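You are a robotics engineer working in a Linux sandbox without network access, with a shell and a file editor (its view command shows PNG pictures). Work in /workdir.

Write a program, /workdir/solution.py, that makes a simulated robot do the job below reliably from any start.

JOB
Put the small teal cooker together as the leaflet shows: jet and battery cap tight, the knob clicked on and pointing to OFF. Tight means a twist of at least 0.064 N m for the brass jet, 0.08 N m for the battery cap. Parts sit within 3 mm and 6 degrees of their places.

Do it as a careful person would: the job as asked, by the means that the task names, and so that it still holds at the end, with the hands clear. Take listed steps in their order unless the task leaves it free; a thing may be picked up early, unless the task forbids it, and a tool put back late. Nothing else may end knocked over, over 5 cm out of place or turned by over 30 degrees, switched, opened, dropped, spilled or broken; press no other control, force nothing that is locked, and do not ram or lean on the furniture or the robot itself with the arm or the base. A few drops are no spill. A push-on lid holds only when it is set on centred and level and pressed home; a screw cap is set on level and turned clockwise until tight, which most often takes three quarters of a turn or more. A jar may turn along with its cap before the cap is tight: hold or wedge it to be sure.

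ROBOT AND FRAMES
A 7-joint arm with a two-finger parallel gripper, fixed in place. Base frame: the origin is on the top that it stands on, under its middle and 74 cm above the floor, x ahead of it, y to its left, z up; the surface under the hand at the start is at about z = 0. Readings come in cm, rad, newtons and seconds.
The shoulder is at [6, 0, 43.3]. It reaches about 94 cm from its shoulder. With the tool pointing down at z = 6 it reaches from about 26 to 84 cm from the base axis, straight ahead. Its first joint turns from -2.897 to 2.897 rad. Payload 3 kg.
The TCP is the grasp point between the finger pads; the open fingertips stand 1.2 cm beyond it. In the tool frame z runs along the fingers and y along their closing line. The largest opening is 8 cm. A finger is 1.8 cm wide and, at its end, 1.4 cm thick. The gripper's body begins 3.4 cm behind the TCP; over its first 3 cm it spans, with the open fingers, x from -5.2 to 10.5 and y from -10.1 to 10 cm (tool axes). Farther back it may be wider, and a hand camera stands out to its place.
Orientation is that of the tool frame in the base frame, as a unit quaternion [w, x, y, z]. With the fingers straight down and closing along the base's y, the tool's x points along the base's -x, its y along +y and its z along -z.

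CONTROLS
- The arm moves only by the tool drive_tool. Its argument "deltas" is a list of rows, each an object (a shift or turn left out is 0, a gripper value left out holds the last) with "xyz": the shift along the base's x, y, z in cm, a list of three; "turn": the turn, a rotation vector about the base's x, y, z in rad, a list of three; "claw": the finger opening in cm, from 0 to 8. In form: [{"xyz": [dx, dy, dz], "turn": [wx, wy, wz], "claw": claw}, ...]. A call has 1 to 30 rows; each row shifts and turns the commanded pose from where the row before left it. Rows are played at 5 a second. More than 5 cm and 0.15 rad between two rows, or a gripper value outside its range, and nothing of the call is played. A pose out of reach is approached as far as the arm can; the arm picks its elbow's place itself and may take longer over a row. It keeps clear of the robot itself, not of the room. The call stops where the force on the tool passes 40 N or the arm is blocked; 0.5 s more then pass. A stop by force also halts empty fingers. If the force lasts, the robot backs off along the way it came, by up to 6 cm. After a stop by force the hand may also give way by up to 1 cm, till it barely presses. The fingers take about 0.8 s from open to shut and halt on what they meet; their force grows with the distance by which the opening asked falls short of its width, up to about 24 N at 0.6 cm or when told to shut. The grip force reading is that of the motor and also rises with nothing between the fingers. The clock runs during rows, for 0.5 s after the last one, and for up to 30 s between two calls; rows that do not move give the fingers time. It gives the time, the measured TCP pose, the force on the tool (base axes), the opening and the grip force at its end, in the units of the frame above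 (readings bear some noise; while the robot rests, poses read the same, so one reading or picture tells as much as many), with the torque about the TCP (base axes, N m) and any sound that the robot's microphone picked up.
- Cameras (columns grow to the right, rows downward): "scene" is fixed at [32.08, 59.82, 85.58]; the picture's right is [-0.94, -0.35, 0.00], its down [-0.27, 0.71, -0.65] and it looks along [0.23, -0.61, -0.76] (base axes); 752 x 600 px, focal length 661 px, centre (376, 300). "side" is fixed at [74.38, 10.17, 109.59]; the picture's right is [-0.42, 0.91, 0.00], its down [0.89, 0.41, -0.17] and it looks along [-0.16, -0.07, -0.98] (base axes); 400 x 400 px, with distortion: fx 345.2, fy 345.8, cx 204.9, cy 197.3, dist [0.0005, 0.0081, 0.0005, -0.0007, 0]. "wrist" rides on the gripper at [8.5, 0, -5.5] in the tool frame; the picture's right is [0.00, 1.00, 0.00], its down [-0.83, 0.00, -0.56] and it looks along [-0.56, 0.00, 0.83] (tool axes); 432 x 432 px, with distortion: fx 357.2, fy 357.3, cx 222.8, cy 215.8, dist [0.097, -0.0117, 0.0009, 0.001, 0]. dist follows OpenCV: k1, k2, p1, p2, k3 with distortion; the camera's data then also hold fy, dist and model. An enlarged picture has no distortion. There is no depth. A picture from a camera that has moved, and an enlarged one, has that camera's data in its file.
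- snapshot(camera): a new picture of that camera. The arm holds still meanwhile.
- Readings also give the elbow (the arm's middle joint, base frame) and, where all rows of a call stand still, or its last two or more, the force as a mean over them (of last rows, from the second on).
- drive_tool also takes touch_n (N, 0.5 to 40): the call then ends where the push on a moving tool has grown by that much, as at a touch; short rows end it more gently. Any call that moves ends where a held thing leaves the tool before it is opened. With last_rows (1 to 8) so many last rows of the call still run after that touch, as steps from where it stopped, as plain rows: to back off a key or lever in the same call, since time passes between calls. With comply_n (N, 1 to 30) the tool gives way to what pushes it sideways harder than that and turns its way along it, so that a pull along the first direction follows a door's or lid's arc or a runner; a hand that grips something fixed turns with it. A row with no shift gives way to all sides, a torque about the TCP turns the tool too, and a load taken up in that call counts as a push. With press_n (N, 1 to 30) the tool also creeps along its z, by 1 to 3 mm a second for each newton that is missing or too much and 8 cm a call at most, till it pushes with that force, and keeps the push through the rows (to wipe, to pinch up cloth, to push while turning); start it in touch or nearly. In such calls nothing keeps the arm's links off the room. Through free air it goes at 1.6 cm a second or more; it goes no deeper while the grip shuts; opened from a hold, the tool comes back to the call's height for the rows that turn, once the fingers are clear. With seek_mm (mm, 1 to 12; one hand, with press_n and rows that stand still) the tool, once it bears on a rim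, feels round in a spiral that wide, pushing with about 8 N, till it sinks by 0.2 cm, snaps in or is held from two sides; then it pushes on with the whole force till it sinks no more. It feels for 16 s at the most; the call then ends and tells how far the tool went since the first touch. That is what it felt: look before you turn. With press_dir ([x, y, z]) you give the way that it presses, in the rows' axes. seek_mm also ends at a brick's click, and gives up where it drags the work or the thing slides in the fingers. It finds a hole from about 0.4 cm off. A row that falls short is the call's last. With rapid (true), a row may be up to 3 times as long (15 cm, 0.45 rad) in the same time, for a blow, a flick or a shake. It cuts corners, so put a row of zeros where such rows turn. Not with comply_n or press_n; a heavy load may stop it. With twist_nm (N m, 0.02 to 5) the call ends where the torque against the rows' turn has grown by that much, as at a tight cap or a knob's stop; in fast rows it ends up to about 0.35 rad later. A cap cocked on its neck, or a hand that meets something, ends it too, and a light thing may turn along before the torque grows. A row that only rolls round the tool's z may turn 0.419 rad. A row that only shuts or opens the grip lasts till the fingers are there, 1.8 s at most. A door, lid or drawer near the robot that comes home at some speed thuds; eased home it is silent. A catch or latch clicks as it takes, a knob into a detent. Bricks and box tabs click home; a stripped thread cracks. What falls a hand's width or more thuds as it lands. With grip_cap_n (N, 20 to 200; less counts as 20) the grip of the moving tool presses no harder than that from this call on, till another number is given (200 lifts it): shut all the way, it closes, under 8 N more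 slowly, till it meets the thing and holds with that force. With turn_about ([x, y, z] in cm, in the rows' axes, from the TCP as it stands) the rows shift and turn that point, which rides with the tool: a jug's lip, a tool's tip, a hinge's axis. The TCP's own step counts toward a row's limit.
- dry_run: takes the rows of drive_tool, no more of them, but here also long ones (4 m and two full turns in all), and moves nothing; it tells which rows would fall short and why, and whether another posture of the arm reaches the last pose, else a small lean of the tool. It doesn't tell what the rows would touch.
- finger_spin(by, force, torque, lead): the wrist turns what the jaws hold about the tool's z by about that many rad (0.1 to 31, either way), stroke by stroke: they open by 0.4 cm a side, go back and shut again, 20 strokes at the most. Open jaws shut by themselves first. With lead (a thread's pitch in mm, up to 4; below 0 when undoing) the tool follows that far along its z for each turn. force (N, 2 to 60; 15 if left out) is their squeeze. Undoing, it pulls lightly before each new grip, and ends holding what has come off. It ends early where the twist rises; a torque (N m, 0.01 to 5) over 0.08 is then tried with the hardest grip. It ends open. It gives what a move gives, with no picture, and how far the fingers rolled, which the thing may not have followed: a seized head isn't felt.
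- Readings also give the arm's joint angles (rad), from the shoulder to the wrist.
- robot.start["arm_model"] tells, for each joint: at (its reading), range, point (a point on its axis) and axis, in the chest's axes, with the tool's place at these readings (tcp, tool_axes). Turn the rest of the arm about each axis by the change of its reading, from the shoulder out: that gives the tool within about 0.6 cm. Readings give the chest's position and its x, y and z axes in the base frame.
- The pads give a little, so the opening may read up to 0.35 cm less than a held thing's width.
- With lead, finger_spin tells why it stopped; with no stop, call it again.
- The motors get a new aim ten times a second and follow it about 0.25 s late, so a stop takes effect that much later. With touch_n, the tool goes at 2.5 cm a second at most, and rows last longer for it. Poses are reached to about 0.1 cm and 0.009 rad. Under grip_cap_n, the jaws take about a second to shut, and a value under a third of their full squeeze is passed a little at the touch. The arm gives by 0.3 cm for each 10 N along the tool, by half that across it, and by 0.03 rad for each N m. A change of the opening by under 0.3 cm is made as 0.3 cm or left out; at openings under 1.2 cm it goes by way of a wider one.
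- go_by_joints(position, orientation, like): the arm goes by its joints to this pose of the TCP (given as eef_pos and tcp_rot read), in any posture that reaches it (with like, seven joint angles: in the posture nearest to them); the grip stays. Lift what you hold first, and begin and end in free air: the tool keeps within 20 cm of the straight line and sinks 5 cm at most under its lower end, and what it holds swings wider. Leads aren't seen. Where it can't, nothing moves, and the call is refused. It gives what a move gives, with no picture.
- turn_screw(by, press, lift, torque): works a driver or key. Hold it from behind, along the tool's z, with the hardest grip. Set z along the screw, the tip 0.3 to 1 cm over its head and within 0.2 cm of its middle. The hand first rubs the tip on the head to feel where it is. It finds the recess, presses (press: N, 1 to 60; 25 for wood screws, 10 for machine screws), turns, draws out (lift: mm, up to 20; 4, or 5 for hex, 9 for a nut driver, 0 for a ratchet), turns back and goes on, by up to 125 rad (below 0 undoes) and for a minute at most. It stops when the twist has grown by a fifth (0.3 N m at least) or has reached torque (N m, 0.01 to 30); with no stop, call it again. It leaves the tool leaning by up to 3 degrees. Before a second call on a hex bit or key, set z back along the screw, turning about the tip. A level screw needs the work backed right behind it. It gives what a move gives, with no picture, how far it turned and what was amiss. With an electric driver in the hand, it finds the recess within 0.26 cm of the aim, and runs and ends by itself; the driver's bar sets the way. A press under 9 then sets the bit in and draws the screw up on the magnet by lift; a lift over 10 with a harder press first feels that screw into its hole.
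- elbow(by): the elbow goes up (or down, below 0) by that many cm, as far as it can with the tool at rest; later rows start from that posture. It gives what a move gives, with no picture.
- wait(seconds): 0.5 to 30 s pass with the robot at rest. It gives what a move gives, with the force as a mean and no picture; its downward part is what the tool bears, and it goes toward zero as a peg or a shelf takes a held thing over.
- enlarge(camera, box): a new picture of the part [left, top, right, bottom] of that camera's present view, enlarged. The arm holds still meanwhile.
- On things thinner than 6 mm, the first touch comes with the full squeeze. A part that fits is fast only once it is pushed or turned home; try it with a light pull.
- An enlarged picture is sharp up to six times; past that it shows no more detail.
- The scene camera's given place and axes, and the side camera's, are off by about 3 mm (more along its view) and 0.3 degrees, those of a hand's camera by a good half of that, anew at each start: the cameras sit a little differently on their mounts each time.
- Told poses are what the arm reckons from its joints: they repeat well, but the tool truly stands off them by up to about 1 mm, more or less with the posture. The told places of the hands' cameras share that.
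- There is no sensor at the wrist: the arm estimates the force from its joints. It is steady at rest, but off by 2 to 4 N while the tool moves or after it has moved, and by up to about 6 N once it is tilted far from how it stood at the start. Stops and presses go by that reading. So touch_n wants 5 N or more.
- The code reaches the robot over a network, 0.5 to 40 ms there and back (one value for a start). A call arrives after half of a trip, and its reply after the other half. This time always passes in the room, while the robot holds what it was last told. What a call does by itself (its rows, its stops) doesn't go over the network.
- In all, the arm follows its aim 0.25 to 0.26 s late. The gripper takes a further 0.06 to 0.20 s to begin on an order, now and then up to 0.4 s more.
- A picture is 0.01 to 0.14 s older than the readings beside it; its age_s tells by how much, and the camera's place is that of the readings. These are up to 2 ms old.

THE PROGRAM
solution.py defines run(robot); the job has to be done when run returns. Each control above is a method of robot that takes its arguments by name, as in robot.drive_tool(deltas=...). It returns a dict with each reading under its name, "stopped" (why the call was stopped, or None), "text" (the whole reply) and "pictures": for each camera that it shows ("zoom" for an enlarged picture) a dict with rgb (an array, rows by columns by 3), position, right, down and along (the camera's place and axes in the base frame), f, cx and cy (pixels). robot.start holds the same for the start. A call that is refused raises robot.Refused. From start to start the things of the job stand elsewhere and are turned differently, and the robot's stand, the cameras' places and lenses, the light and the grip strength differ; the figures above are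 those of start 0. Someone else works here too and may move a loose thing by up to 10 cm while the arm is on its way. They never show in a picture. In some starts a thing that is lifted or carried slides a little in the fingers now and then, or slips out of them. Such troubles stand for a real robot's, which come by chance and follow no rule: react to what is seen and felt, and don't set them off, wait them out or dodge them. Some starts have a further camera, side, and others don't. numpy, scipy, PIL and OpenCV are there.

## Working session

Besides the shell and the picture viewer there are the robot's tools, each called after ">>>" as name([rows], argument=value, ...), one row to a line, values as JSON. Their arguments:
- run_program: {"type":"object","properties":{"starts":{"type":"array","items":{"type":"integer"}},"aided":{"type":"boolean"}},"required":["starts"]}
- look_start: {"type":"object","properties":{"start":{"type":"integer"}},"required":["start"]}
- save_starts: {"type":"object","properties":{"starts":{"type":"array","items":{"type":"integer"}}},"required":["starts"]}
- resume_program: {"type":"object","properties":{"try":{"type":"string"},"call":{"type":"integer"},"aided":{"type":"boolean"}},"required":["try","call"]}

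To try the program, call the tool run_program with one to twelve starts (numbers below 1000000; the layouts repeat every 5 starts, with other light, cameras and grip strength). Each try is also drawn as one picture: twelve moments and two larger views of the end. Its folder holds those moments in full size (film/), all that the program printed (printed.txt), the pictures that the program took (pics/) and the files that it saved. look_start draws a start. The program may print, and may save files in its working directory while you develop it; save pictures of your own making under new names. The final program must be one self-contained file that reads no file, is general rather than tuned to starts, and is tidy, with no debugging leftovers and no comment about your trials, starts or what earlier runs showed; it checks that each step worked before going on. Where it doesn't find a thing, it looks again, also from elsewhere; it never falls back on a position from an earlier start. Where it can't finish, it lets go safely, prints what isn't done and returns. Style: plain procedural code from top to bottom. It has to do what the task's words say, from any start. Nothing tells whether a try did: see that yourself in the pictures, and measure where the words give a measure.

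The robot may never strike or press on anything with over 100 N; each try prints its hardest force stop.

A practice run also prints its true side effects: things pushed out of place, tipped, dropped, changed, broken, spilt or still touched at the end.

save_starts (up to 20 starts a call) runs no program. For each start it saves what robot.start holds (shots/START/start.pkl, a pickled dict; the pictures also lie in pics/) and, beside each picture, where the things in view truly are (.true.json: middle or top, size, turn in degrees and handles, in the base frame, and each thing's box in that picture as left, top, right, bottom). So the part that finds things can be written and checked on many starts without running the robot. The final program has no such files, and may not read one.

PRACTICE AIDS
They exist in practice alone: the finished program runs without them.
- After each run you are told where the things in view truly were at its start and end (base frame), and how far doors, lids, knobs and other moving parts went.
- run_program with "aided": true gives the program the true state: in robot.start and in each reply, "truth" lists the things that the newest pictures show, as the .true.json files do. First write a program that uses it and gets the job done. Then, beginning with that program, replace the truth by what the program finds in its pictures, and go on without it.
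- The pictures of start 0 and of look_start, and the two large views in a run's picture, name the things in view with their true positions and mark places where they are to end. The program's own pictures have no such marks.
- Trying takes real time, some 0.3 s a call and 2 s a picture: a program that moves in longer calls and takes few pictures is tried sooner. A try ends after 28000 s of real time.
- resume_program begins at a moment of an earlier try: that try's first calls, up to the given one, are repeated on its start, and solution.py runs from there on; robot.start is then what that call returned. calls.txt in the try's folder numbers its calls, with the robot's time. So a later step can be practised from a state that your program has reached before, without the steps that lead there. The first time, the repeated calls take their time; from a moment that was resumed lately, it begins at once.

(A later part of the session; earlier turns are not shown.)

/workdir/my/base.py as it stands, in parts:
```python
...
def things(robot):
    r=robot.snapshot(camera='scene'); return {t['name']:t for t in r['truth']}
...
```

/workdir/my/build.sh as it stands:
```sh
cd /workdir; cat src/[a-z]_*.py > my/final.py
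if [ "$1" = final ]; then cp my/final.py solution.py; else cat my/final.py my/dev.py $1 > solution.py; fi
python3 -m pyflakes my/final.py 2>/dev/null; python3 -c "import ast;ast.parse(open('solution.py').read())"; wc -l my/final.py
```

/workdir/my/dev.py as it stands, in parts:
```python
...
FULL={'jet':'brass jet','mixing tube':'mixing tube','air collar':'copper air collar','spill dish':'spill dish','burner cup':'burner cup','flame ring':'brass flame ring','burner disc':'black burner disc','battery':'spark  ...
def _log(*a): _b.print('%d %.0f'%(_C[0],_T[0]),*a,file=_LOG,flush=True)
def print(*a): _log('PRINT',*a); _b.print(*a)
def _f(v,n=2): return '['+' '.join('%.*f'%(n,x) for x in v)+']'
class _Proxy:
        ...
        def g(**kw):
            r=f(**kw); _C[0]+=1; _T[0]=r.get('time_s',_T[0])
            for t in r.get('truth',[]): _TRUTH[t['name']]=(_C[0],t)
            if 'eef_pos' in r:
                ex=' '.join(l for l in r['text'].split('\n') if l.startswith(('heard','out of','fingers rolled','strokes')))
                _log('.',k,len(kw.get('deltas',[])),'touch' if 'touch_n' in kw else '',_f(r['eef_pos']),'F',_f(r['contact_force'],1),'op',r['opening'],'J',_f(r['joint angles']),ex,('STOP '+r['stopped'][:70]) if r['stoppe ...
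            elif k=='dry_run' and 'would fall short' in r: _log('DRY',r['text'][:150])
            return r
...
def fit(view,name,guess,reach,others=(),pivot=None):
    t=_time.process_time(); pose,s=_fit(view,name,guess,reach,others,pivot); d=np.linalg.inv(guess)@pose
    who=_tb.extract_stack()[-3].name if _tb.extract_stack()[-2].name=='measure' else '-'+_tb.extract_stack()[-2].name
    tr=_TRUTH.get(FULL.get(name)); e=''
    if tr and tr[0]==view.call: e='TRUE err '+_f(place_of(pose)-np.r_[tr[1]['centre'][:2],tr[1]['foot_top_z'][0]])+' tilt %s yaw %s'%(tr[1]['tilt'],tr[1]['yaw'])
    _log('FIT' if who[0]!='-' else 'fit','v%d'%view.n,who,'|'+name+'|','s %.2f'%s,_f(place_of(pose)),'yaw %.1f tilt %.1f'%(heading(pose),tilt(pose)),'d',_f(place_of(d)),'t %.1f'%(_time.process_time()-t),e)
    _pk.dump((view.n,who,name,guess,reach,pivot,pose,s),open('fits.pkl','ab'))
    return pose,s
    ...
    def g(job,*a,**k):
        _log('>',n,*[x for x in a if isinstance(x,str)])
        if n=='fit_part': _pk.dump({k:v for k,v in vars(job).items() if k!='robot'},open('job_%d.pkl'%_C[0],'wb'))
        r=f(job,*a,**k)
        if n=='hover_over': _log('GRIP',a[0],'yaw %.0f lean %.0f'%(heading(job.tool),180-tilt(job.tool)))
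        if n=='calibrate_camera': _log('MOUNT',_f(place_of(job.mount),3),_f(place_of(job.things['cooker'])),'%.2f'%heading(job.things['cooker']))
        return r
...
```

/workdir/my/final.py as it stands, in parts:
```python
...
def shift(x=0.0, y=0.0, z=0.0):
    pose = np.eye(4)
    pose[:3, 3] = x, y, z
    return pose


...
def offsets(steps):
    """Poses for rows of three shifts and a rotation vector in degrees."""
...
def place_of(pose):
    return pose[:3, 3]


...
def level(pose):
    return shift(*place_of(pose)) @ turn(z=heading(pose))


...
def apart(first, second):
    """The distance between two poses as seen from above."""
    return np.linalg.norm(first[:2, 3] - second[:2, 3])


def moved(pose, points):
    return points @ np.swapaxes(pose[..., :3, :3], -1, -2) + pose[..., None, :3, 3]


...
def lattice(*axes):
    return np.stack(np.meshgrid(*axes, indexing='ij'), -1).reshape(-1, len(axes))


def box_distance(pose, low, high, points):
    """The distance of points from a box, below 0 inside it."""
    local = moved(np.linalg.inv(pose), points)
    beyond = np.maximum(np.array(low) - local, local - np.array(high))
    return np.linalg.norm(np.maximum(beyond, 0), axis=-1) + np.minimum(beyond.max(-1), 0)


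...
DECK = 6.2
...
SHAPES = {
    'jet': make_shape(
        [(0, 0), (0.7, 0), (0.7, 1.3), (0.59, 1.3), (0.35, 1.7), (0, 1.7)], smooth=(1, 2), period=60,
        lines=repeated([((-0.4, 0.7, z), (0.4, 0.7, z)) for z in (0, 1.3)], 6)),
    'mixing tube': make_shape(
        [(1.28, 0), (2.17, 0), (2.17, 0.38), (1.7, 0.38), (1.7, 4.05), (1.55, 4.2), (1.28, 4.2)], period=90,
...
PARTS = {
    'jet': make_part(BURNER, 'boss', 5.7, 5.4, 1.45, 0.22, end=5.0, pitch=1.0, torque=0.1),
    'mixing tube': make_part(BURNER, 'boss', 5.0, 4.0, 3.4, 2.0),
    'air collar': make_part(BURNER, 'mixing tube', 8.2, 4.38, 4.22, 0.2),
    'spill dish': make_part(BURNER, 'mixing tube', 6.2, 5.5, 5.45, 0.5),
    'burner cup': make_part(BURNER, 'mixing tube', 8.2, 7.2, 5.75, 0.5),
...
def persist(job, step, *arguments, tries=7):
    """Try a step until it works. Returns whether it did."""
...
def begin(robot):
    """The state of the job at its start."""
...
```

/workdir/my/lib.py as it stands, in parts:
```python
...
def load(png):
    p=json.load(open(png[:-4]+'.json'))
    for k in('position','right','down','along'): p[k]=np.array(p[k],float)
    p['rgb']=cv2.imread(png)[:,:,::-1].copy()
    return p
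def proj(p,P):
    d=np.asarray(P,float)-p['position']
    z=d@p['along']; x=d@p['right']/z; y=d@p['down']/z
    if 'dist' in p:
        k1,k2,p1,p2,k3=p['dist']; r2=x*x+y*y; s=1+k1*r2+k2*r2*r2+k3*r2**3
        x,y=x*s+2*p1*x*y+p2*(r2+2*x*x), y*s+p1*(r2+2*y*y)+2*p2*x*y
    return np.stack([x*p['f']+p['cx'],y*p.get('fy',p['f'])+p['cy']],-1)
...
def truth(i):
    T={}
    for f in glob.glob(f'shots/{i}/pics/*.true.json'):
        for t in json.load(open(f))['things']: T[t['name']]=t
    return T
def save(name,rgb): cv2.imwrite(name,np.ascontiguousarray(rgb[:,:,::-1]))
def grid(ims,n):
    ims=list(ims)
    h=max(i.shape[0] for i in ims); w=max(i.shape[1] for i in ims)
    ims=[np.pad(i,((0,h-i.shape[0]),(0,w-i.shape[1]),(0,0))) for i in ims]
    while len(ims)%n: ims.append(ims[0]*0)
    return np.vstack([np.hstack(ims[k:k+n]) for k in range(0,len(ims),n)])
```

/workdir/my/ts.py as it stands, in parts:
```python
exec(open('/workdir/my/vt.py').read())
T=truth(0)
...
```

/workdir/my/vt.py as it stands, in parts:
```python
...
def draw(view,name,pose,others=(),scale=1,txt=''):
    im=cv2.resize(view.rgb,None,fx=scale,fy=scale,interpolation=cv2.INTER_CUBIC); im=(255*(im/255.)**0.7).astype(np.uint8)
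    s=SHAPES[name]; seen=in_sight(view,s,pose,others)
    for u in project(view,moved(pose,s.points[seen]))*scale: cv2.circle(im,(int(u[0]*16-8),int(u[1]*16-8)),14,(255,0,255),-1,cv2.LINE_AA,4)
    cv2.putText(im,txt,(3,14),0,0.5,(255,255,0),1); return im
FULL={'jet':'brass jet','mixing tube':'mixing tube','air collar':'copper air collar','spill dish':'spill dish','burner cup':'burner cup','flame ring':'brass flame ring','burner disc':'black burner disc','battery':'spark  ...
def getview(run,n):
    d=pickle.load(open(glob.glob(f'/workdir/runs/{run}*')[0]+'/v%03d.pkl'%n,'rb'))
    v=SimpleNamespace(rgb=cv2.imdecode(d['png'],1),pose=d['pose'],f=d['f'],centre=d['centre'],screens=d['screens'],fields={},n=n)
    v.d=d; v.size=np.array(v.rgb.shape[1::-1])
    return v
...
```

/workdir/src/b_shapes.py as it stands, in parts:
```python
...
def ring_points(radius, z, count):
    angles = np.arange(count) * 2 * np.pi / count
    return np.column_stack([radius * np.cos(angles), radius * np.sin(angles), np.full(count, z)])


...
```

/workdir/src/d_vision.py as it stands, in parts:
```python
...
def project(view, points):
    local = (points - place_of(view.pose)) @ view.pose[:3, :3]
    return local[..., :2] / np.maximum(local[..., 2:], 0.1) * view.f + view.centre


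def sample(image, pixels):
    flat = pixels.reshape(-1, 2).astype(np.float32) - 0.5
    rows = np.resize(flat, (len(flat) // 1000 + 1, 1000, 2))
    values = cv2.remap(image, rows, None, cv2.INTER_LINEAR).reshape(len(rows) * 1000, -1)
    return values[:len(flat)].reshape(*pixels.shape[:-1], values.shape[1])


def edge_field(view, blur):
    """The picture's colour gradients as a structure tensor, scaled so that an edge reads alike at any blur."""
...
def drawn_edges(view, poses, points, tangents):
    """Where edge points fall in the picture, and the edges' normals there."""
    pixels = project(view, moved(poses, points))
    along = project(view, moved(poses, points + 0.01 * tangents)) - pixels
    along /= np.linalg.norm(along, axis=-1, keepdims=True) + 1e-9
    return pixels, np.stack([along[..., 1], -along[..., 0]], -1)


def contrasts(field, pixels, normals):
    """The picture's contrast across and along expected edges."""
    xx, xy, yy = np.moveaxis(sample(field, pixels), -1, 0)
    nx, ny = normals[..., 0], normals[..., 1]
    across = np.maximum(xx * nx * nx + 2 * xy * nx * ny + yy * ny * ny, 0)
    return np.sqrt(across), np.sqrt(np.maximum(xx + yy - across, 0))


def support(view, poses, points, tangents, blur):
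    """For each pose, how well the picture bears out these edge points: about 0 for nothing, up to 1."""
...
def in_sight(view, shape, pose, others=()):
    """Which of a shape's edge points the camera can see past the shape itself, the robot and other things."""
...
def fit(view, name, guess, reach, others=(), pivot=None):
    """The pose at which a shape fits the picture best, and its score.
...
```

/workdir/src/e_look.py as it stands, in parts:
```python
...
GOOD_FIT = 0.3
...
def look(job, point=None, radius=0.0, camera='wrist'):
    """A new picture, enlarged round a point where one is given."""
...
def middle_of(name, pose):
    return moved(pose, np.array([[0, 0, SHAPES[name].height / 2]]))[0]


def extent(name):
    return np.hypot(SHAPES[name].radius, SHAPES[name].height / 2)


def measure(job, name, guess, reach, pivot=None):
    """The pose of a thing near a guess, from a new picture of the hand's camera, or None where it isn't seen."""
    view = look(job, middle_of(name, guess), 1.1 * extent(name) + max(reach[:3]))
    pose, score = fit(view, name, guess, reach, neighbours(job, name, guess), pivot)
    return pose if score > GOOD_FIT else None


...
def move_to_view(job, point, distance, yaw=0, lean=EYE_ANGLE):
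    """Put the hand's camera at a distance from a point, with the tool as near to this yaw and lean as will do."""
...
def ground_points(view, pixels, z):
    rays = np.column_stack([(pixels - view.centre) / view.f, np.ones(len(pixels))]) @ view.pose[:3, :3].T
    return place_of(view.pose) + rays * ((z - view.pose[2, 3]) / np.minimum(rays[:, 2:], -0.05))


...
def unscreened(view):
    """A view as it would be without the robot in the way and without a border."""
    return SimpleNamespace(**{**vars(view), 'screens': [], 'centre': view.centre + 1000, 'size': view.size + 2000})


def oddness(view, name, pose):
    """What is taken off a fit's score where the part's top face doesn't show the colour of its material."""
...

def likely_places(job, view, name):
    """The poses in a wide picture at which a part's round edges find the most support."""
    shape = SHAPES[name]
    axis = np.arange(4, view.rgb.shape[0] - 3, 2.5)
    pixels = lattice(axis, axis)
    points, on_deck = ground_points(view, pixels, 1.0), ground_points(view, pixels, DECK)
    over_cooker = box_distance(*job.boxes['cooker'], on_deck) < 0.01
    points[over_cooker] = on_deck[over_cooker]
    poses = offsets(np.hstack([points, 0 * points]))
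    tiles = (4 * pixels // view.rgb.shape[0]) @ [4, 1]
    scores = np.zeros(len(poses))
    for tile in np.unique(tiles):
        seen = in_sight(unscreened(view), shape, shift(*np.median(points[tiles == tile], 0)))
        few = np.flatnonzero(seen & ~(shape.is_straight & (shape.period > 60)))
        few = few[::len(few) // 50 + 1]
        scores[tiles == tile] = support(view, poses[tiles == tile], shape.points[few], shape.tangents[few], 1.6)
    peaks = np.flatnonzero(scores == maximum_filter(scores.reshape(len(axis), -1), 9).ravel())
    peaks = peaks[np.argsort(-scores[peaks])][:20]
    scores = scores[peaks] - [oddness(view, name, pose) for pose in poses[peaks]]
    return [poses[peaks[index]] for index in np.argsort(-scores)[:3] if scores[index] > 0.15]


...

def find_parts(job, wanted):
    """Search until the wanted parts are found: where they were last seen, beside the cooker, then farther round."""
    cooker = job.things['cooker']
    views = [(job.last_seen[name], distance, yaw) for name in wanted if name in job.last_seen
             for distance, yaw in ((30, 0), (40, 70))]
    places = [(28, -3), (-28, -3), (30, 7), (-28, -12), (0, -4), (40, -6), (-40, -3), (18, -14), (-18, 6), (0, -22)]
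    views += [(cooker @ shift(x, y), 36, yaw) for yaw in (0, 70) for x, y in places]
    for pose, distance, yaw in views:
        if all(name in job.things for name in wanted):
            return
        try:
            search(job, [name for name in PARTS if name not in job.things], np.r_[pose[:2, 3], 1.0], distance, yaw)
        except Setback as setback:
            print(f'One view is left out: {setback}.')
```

```bash
cd /workdir && cat > my/t.py <<'EOF'
exec(open('/workdir/my/vt.py').read())
T=truth(0)
for vn in [10,25,30,40,44,48]:
    v=getview('019',vn); c=np.r_[T['spark battery']['centre'][:2],1]
    job=SimpleNamespace(things=v.d['things'],boxes=v.d['boxes'],done=[],held=None)
    p,s=fit(v,'battery',shift(*c),[.3,.3,.05,.1,.1,0]); sh=SHAPES['battery']
    seen=in_sight(v,sh,p)
    print(vn,'%.2f'%s,p[:3,3],oddness(v,'battery',p),seen.sum(),[g[:3,3] for g in likely_places(job,v,'battery')])
    a,b=contrasts(edge_field(v,1.2),*drawn_edges(v,p,sh.points[seen],sh.tangents[seen])); sc=(a-b)/(a+b+.25); P=sh.points[seen]; w=sh.is_wall[seen]
    print('   wall lo',sc[w&(P[:,2]<3.3)].mean().round(2),'hi',sc[w&(P[:,2]>3.3)].mean().round(2),w.sum(),[(z,(~w&(P[:,2]==z)).sum(),sc[~w&(P[:,2]==z)].mean().round(2)) for z in (3.36,4.87,5.0)])
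EOF
python3 my/t.py 2>&1 | sed 's/np\.[a-z0-9]*//g'
```

```text
10 0.22 [15.46 11.01  1.  ] 0.0 126 [array([33.5 , 16.27,  1.  ]), array([32.7 , 25.61,  1.  ]), array([ 21.62, -10.08,   1.  ])]
   wall lo 0.02 hi 0.35 44 [(3.36, (19), (0.29)), (4.87, (35), (0.55)), (5.0, (28), (-0.14))]
25 0.24 [15.43 11.03  1.  ] 0.0 126 [array([33.33, 15.97,  1.  ]), array([ 21.77, -12.1 ,   1.  ]), array([ 14.14, -18.12,   1.  ])]
   wall lo -0.01 hi 0.44 44 [(3.36, (19), (0.28)), (4.87, (35), (0.6)), (5.0, (28), (-0.11))]
30 0.23 [15.43 11.03  1.  ] 0.0 126 [array([33.25, 24.39,  1.  ]), array([26.04, 22.39,  1.  ]), array([21.9 ,  6.79,  1.  ])]
   wall lo 0.24 hi 0.08 44 [(3.36, (19), (0.35)), (4.87, (35), (0.49)), (5.0, (28), (-0.08))]
40 0.21 [15.42 11.01  1.  ] 0.0 126 [array([32.83, 25.7 ,  1.  ]), array([15.27, 11.06,  1.  ]), array([17.5 , 11.01,  1.  ])]
   wall lo 0.01 hi 0.26 44 [(3.36, (19), (0.31)), (4.87, (35), (0.5)), (5.0, (28), (-0.04))]
44 0.22 [15.03 10.88  1.  ] 0.0 126 [array([15.49, 10.9 ,  1.  ]), array([ 24., -13.,   1.]), array([16.97, 11.41,  1.  ])]
   wall lo 0.28 hi 0.35 44 [(3.36, (19), (0.51)), (4.87, (35), (0.09)), (5.0, (28), (0.05))]
48 0.29 [15.46 10.96  1.  ] 0.0 126 [array([25.94, 22.35,  1.  ]), array([15.47, 11.  ,  1.  ]), array([32.47, 25.13,  1.  ])]
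   wall lo 0.2 hi 0.2 44 [(3.36, (19), (0.31)), (4.87, (35), (0.59)), (5.0, (28), (0.05))]
```

```bash
cd /workdir && cat > my/t.py <<'EOF'
exec(open('/workdir/my/vt.py').read())
from lib import proj
T=truth(0)
def st(c): 
    c=c.astype(float); b=(c[:,2]-c[:,1])/(c[:,2]+c[:,1]+10); w=(c[:,0]-c[:,2])/(c[:,2]+c[:,0]+10); return np.percentile(b,[50,75,90]),np.percentile(w,[10,25,50])
for vn in [10,25,30,40,44,48]:
    v=getview('019',vn); c=np.r_[T['spark battery']['centre'][:2],1]
    print(vn,*st(sample(v.rgb,project(v,c+ring_points(.5,2.4,40)))))
for i in range(0,20,2):
    T=truth(i); p=load(f'shots/{i}/pics/000_side.png'); c=np.r_[T['spark battery']['centre'][:2],1]
    print(i,*st(sample(p['rgb'],proj(p,c+ring_points(.5,2.4,40))+.5)))
EOF
python3 my/t.py 2>&1 | sed 's/np\.[a-z0-9]*//g'
```

```text
10 [-0.09  0.04  0.12] [-0.02  0.09  0.21]
25 [-0.12  0.05  0.09] [-0.03  0.05  0.22]
30 [-0.06  0.    0.09] [0.01 0.03 0.19]
40 [-0.12  0.07  0.12] [-0.02  0.05  0.23]
44 [-0.06 -0.04 -0.02] [0.04 0.06 0.19]
48 [-0.09  0.04  0.11] [-0.02  0.07  0.19]
0 [-0.14 -0.06  0.  ] [0.18 0.26 0.33]
2 [-0.17 -0.07  0.  ] [0.14 0.2  0.31]
4 [-0.16 -0.08  0.  ] [0.17 0.25 0.31]
6 [-0.16 -0.11 -0.04] [0.25 0.3  0.33]
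8 [-0.15 -0.05  0.02] [0.13 0.2  0.27]
10 [-0.16 -0.09 -0.06] [0.13 0.18 0.33]
12 [-0.19 -0.1  -0.03] [0.24 0.31 0.38]
14 [-0.11 -0.01  0.04] [0.11 0.17 0.24]
16 [-0.13 -0.04 -0.03] [0.04 0.07 0.21]
18 [-0.19 -0.09 -0.04] [0.19 0.25 0.34]
```

```bash
cd /workdir && python3 - <<'EOF'
p='src/e_look.py'; s=open(p).read()
old=s[s.index('def likely_places('):s.index('def find_parts(')]
new='''def overlaps(name, points, things):
    """Whether a part at these points would lie in one of the given things."""
    hits = np.zeros(len(points), bool)
    for other, place in things.items():
        small, large = sorted(SHAPES[thing].radius for thing in (name, other))
        distances = np.linalg.norm(points[:, :2] - place[:2, 3], axis=1)
        hits |= np.abs(distances - large + 0.5) < small if 'pot rest' in (name, other) else distances < 0.8 * small + large
    return hits


def likely_places(job, view, name, taken):
    """The free places in a wide picture at which a part's round edges find the most support."""
    shape = SHAPES[name]
    axis = np.arange(4, view.rgb.shape[0] - 3, 2.5)
    pixels = lattice(axis, axis)
    points, on_deck = ground_points(view, pixels, 1.0), ground_points(view, pixels, DECK)
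    over_cooker = box_distance(*job.boxes['cooker'], on_deck) < 0.01
    points[over_cooker] = on_deck[over_cooker]
    poses = offsets(np.hstack([points, 0 * points]))
    tiles = (4 * pixels // view.rgb.shape[0]) @ [4, 1]
    scores = np.zeros(len(poses))
    for tile in np.unique(tiles):
        seen = in_sight(unscreened(view), shape, shift(*np.median(points[tiles == tile], 0)))
        few = np.flatnonzero(seen & ~(shape.is_straight & (shape.period > 60)))
        few = few[::len(few) // 50 + 1]
        scores[tiles == tile] = support(view, poses[tiles == tile], shape.points[few], shape.tangents[few], 1.6)
    scores[overlaps(name, points, taken)] = 0
    peaks = np.flatnonzero(scores == maximum_filter(scores.reshape(len(axis), -1), 9).ravel())
    peaks = peaks[np.argsort(-scores[peaks])][:20]
    scores = scores[peaks] - [oddness(view, name, pose) for pose in poses[peaks]]
    return [poses[peaks[index]] for index in np.argsort(-scores)[:3] if scores[index] > 0.1]


def identify(view, name, guess, reach):
    """A part's pose near a guess, its score less what speaks against it, and the number of its points in sight."""
    pose, score = fit(view, name, guess, [reach, reach, 0.05, 0.1, 0.1, 180 * bool(SHAPES[name].period)])
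    seen, whole = (in_sight(sight, SHAPES[name], pose).sum() for sight in (view, unscreened(view)))
    return level(pose), score * min(1, 1.25 * seen / whole) - oddness(view, name, pose), seen


def search(job, point, distance, yaw=0):
    """Look at the ground round a point and note the parts that lie there.

    Where fits compete for a place, the one wins that explains the most edges. Small parts come last, on the
    places that are left.
    """
    move_to_view(job, point, distance, yaw)
    view = look(job)
    taken = {name: job.things[name] for name in job.done + ['stem', 'battery tube']}
    loose = [name for name in PARTS if name not in (*job.done, job.held)
             and not (name in job.things and not in_sight(view, SHAPES[name], job.things[name]).any())]
    for are_small, least in ((False, 0.35), (True, 0.17)):
        fits = [(name, *identify(view, name, guess, 0.3)) for name in loose if (SHAPES[name].radius < 1) == are_small
                for guess in likely_places(job, view, name, taken)]
        for name, pose, score, _ in sorted(fits, key=lambda entry: (least - 0.1 - entry[2]) * entry[3]):
            if score < least or name in taken or overlaps(name, place_of(pose)[None], taken)[0]:
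                continue
            if name not in job.things or apart(pose, job.things[name]) > 0.5:
                pose, score, _ = identify(look(job, middle_of(name, pose), 1.1 * extent(name) + 1), name, pose, 0.4)
                if score < GOOD_FIT:
                    continue
                job.things[name] = pose
            taken[name] = job.things[name]


'''
s=s.replace(old,new)
s=s.replace("search(job, [name for name in PARTS if name not in job.things], np.r_[pose[:2, 3], 1.0], distance, yaw)","search(job, np.r_[pose[:2, 3], 1.0], distance, yaw)")
open(p,'w').write(s)
EOF
cat > my/x1.py <<'EOF'

def _run(robot):
    job = begin(robot)
    if persist(job, find_cooker, tries=2) and persist(job, calibrate_camera, tries=3):
        find_parts(job, list(PARTS))
        _log('FOUND',' '.join('%s%s'%(n.split()[-1],_f(place_of(job.things[n])-np.r_[_TRUTH[FULL[n]][1]['centre'][:2],1])) if n in job.things else 'MISS-'+n for n in PARTS))
        c=job.things['cooker']
        for p,yaw,lean in (((24,-8),-40,10),((24,-8),70,0),((36,2),0,10),((24,5),100,0),((-27,-10),0,10),((-27,-10),140,10)):
            pt=moved(c,np.array([[*p,1.]]))[0]
            try: move_to_view(job,pt,22,yaw,lean)
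            except Setback as e: print(e); continue
            for n in PARTS:
                if n in job.things and np.linalg.norm(place_of(job.things[n])-pt)<(17 if n=='pot rest' else 11): measure(job,n,job.things[n],[.5,.5,.5,.1,.1,5*bool(SHAPES[n].period)])
EOF
sed -i "s/    who=_tb.extract_stack()\[-3\].name if _tb.extract_stack()\[-2\].name=='measure' else '-'+_tb.extract_stack()\[-2\].name/    who=_tb.extract_stack()[-3].name if _tb.extract_stack()[-2].name=='measure' else 'closeup' if view.f>400 and _tb.extract_stack()[-2].name=='identify' else '-'+_tb.extract_stack()[-2].name/" my/dev.py
sh my/build.sh my/x1.py
```

```text
1111 my/final.py
```

>>> run_program(starts=[1,2,3,4], aided=true)

```text
start 1: the program ran to its end; ended at 73 s after 74 calls; force stops 0; side effects: none; picture: runs/020_start1/film.png
truly, at the start (base frame, cm): small teal cooker middle [28.3, -40.1, 4.2], turned 87.0 degrees; mixing tube middle [33.9, -20.9, 3.1], turned 90.0 degrees; copper air collar middle [33.7, -12.7, 1.7], turned 90.0 degrees; spill dish middle [21.1, -16.0, 1.8], turned 90.0 degrees; burner cup middle [32.6, -3.6, 2.1], turned 90.0 degrees; brass flame ring middle [41.5, -17.0, 1.9], turned 90.0 degrees; black burner disc middle [41.3, -7.6, 1.7], turned 90.0 degrees; black pot rest middle [23.2, -68.2, 4.3], turned 90.0 degrees; spark battery middle [17.0, -3.2, 3.5], turned 90.0 degrees; chrome dial ring middle [39.8, -76.3, 1.5], turned 90.0 degrees; brass jet middle [39.6, -59.3, 1.9], turned 90.0 degrees; battery cap middle [23.8, -3.1, 2.4], turned 90.0 degrees; pointer knob middle [39.7, -67.6, 2.3], turned 90.0 degrees; cooker parts board middle [29.1, -11.9, 1.1], turned 90.0 degrees
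truly, at the end (base frame, cm): small teal cooker middle [28.3, -40.1, 4.2], turned 87.0 degrees; mixing tube middle [33.9, -20.9, 3.1], turned 90.0 degrees; copper air collar middle [33.7, -12.7, 1.7], turned 90.0 degrees; spill dish middle [21.1, -16.0, 1.8], turned 90.0 degrees; burner cup middle [32.6, -3.6, 2.1], turned 90.0 degrees; brass flame ring middle [41.5, -17.0, 1.9], turned 90.0 degrees; black burner disc middle [41.3, -7.6, 1.7], turned 90.0 degrees; black pot rest middle [23.2, -68.2, 4.3], turned 90.0 degrees; spark battery middle [17.0, -3.2, 3.5], turned 90.0 degrees; chrome dial ring middle [39.8, -76.3, 1.5], turned 90.0 degrees; brass jet middle [39.6, -59.3, 1.9], turned 90.0 degrees; battery cap middle [23.8, -3.1, 2.4], turned 90.0 degrees; pointer knob middle [39.7, -67.6, 2.3], turned 90.0 degrees; cooker parts board middle [28.7, -68.2, 0.5], turned 90.0 degrees

start 2: the program ran to its end; ended at 72 s after 71 calls; force stops 0; side effects: none; picture: runs/020_start2/film.png
truly, at the start (base frame, cm): small teal cooker middle [49.1, -7.9, 4.2], turned 136.0 degrees; mixing tube middle [39.8, 11.4, 3.1], turned 139.0 degrees; copper air collar middle [33.5, 16.7, 1.7], turned 139.0 degrees; spill dish middle [27.6, 5.1, 1.8], turned 139.0 degrees; burner cup middle [26.0, 21.9, 2.1], turned 139.0 degrees; brass flame ring middle [41.9, 19.6, 1.9], turned 139.0 degrees; black burner disc middle [34.7, 25.7, 1.7], turned 139.0 degrees; black pot rest middle [65.9, -30.9, 4.3], turned 136.0 degrees; spark battery middle [15.4, 10.5, 3.5], turned 139.0 degrees; chrome dial ring middle [83.3, -24.8, 1.5], turned 136.0 degrees; brass jet middle [71.2, -12.9, 1.9], turned 136.0 degrees; battery cap middle [19.8, 15.6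, 2.4], turned 139.0 degrees; pointer knob middle [77.1, -18.7, 2.3], turned 136.0 degrees; cooker parts board middle [29.9, 13.7, 1.1], turned 139.0 degrees
truly, at the end (base frame, cm): small teal cooker middle [49.1, -7.9, 4.2], turned 136.0 degrees; mixing tube middle [39.8, 11.4, 3.1], turned 139.0 degrees; copper air collar middle [33.5, 16.7, 1.7], turned 139.0 degrees; spill dish middle [27.6, 5.1, 1.8], turned 139.0 degrees; burner cup middle [26.0, 21.9, 2.1], turned 139.0 degrees; brass flame ring middle [41.9, 19.6, 1.9], turned 139.0 degrees; black burner disc middle [34.7, 25.7, 1.7], turned 139.0 degrees; black pot rest middle [65.9, -30.9, 4.3], turned 136.0 degrees; spark battery middle [15.4, 10.5, 3.5], turned 139.0 degrees; chrome dial ring middle [83.3, -24.8, 1.5], turned 136.0 degrees; brass jet middle [71.2, -12.9, 1.9], turned 136.0 degrees; battery cap middle [19.8, 15.6, 2.4], turned 139.0 degrees; pointer knob middle [77.1, -18.7, 2.3], turned 136.0 degrees; cooker parts board middle [69.8, -26.9, 0.5], turned 136.0 degrees

start 3: the program ran to its end; ended at 71 s after 67 calls; force stops 0; side effects: none; picture: runs/020_start3/film.png
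truly, at the start (base frame, cm): small teal cooker middle [49.8, -6.2, 4.2], turned 140.0 degrees; mixing tube middle [39.6, 11.2, 3.1], turned 134.0 degrees; copper air collar middle [33.7, 17.0, 1.7], turned 134.0 degrees; spill dish middle [26.9, 5.9, 1.8], turned 134.0 degrees; burner cup middle [26.7, 22.8, 2.1], turned 134.0 degrees; brass flame ring middle [42.4, 19.2, 1.9], turned 134.0 degrees; black burner disc middle [35.8, 25.8, 1.7], turned 134.0 degrees; black pot rest middle [66.0, -31.4, 4.3], turned 134.0 degrees; spark battery middle [15.1, 12.4, 3.5], turned 134.0 degrees; chrome dial ring middle [83.6, -25.8, 1.5], turned 134.0 degrees; brass jet middle [71.8, -13.6, 1.9], turned 134.0 degrees; battery cap middle [20.0, 17.1, 2.4], turned 134.0 degrees; pointer knob middle [77.6, -19.6, 2.3], turned 134.0 degrees; cooker leaflet middle [26.3, -29.8, 13.3], turned 130.0 degrees
truly, at the end (base frame, cm): small teal cooker middle [49.8, -6.2, 4.2], turned 140.0 degrees; mixing tube middle [39.6, 11.2, 3.1], turned 134.0 degrees; copper air collar middle [33.7, 17.0, 1.7], turned 134.0 degrees; spill dish middle [26.9, 5.9, 1.8], turned 134.0 degrees; burner cup middle [26.7, 22.8, 2.1], turned 134.0 degrees; brass flame ring middle [42.4, 19.2, 1.9], turned 134.0 degrees; black burner disc middle [35.8, 25.8, 1.7], turned 134.0 degrees; black pot rest middle [66.0, -31.4, 4.3], turned 134.0 degrees; spark battery middle [15.1, 12.4, 3.5], turned 134.0 degrees; chrome dial ring middle [83.6, -25.8, 1.5], turned 134.0 degrees; brass jet middle [71.8, -13.6, 1.9], turned 134.0 degrees; battery cap middle [20.0, 17.1, 2.4], turned 134.0 degrees; pointer knob middle [77.6, -19.6, 2.3], turned 134.0 degrees; cooker parts board middle [70.0, -27.6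, 0.5], turned 134.0 degrees

start 4: the program ran to its end; ended at 73 s after 71 calls; force stops 0; side effects: none; picture: runs/020_start4/film.png
truly, at the start (base frame, cm): small teal cooker middle [28.6, -39.1, 4.2], turned 89.0 degrees; mixing tube middle [35.5, -19.5, 3.1], turned 91.0 degrees; copper air collar middle [35.1, -11.3, 1.7], turned 91.0 degrees; spill dish middle [22.6, -14.7, 1.8], turned 91.0 degrees; burner cup middle [34.0, -2.2, 2.1], turned 91.0 degrees; brass flame ring middle [43.0, -15.5, 1.9], turned 91.0 degrees; black burner disc middle [42.6, -6.1, 1.7], turned 91.0 degrees; black pot rest middle [23.5, -67.2, 4.3], turned 90.0 degrees; spark battery middle [18.4, -1.9, 3.5], turned 91.0 degrees; chrome dial ring middle [40.0, -75.3, 1.5], turned 90.0 degrees; brass jet middle [39.9, -58.3, 1.9], turned 90.0 degrees; battery cap middle [25.2, -1.8, 2.4], turned 91.0 degrees; pointer knob middle [39.9, -66.6, 2.3], turned 90.0 degrees; cooker parts board middle [30.5, -10.5, 1.1], turned 91.0 degrees
truly, at the end (base frame, cm): small teal cooker middle [28.6, -39.1, 4.2], turned 89.0 degrees; mixing tube middle [35.5, -19.5, 3.1], turned 91.0 degrees; copper air collar middle [35.1, -11.3, 1.7], turned 91.0 degrees; spill dish middle [22.6, -14.7, 1.8], turned 91.0 degrees; burner cup middle [34.0, -2.2, 2.1], turned 91.0 degrees; brass flame ring middle [43.0, -15.5, 1.9], turned 91.0 degrees; black burner disc middle [42.6, -6.1, 1.7], turned 91.0 degrees; black pot rest middle [23.5, -67.2, 4.3], turned 90.0 degrees; spark battery middle [18.4, -1.9, 3.5], turned 91.0 degrees; chrome dial ring middle [40.0, -75.3, 1.5], turned 90.0 degrees; brass jet middle [39.9, -58.3, 1.9], turned 90.0 degrees; battery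 cap middle [25.2, -1.8, 2.4], turned 91.0 degrees; pointer knob middle [39.9, -66.6, 2.3], turned 90.0 degrees; cooker parts board middle [29.0, -67.2, 0.5], turned 90.0 degrees
```

```bash
cd /workdir; for i in 1 2 3 4; do grep -E "FOUND|MOUNT|PRINT|END|CRASH|DRY|closeup" runs/020_start$i/log.txt | sed 's/TRUE.*//' | awk '/closeup/{printf "%s ", gensub(/.*\|(.*)\| s ([-0-9.]+).*/,"\\1:\\2",1); next}{print}' | cut -c1-700; done
```

```text
21 24 MOUNT [-0.239 -0.119 0.233] [26.46 -40.00 0.00] 87.31
spill dish:0.56 burner cup:0.72 flame ring:0.67 mixing tube:0.71 air collar:0.66 battery cap:0.59 burner disc:0.65 battery:0.49 jet:0.03 jet:0.06 jet:0.09 pot rest:0.54 dial ring:0.55 knob:0.68 jet:0.77 42 41 FOUND jet[-0.04 -0.00 0.00] tube[0.10 0.07 -0.01] collar[0.05 0.07 -0.01] dish[0.12 0.11 -0.02] cup[0.06 0.04 -0.03] ring[0.07 0.03 -0.01] disc[-0.04 0.00 -0.01] battery[0.10 0.00 -0.00] cap[0.10 -0.02 0.00] ring[-0.04 0.02 -0.01] knob[-0.04 0.02 -0.00] rest[0.00 -0.04 -0.01]
74 72 END real 119 cpu 22
21 23 MOUNT [-0.181 -0.153 0.264] [47.74 -9.29 0.00] 136.09
spill dish:0.50 burner cup:0.72 flame ring:0.64 mixing tube:0.70 air collar:0.58 battery cap:0.57 burner disc:0.60 battery:0.49 jet:0.07 jet:0.06 pot rest:0.52 dial ring:0.50 knob:0.64 jet:0.75 41 40 FOUND jet[-0.23 0.04 0.00] tube[-0.18 0.01 -0.01] collar[-0.19 -0.07 -0.01] dish[-0.35 0.20 -0.01] cup[-0.19 0.01 -0.02] ring[-0.15 0.03 -0.01] disc[-0.17 -0.10 -0.00] battery[-0.22 -0.03 -0.00] cap[-0.15 0.02 0.00] ring[-0.20 0.09 -0.00] knob[-0.20 0.05 -0.00] rest[-0.15 0.13 -0.00]
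71 71 END real 117 cpu 22
20 22 MOUNT [-0.120 0.106 0.699] [48.72 -7.69 0.00] 139.63
spill dish:0.52 burner cup:0.71 flame ring:0.66 mixing tube:0.71 air collar:0.59 battery cap:0.58 burner disc:0.64 battery:0.50 jet:0.04 pot rest:0.56 dial ring:0.55 knob:0.70 jet:0.73 39 39 FOUND jet[0.08 0.02 0.00] tube[-0.01 -0.02 -0.01] collar[0.10 -0.01 -0.01] dish[-0.18 0.34 -0.01] cup[0.12 0.10 -0.03] ring[0.08 -0.04 -0.01] disc[0.05 0.01 -0.00] battery[0.09 0.14 0.00] cap[0.07 0.05 0.00] ring[0.06 -0.04 -0.01] knob[0.04 0.04 -0.00] rest[0.07 0.06 -0.01]
67 70 END real 112 cpu 21
20 22 MOUNT [0.173 -0.224 -0.235] [26.73 -39.04 0.00] 88.82
spill dish:0.57 burner cup:0.70 flame ring:0.66 mixing tube:0.70 air collar:0.60 battery cap:0.64 burner disc:0.67 battery:0.53 jet:0.04 jet:0.08 pot rest:0.57 dial ring:0.54 knob:0.67 jet:0.77 41 41 FOUND jet[-0.06 -0.03 0.00] tube[-0.05 0.01 -0.01] collar[0.02 -0.01 -0.01] dish[0.02 0.02 -0.03] cup[-0.02 -0.04 -0.02] ring[-0.02 -0.07 -0.01] disc[-0.02 -0.11 -0.01] battery[0.01 -0.11 0.00] cap[0.02 -0.08 0.00] ring[-0.02 0.01 -0.00] knob[0.01 0.00 -0.00] rest[-0.03 0.01 -0.01]
71 72 END real 114 cpu 22
```

```bash
cd /workdir && cat > my/t.py <<'EOF'
exec(open('/workdir/my/vt.py').read())
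ims=[]
for run in ('020_start2','020_start3'):
    for f in fits(run):
        if f[2]=='spill dish' and f[1][0]!='-':
            v=getview(run,f[0]); print(run,f[0],f[1],f[6][:3,3],f[7])
            if len(ims)<6: ims.append(draw(v,'spill dish',f[6],scale=1.5)[:,:] if len(ims)%3 else draw(v,'spill dish',f[6],scale=1.5))
save('my/m.png',grid(ims[:4],2))
EOF
python3 my/t.py
```

```text
020_start2 11 closeup [27.25  5.3   0.99] 0.49697431924331614
020_start2 35 _run [27.49  4.95  0.86] 0.5749370122568309
020_start3 11 closeup [26.72  6.24  0.99] 0.5188106458185303
020_start3 31 _run [26.77  6.23  1.47] 0.5339310352886956
020_start3 34 _run [26.89  5.94  0.82] 0.5744626637582292
```

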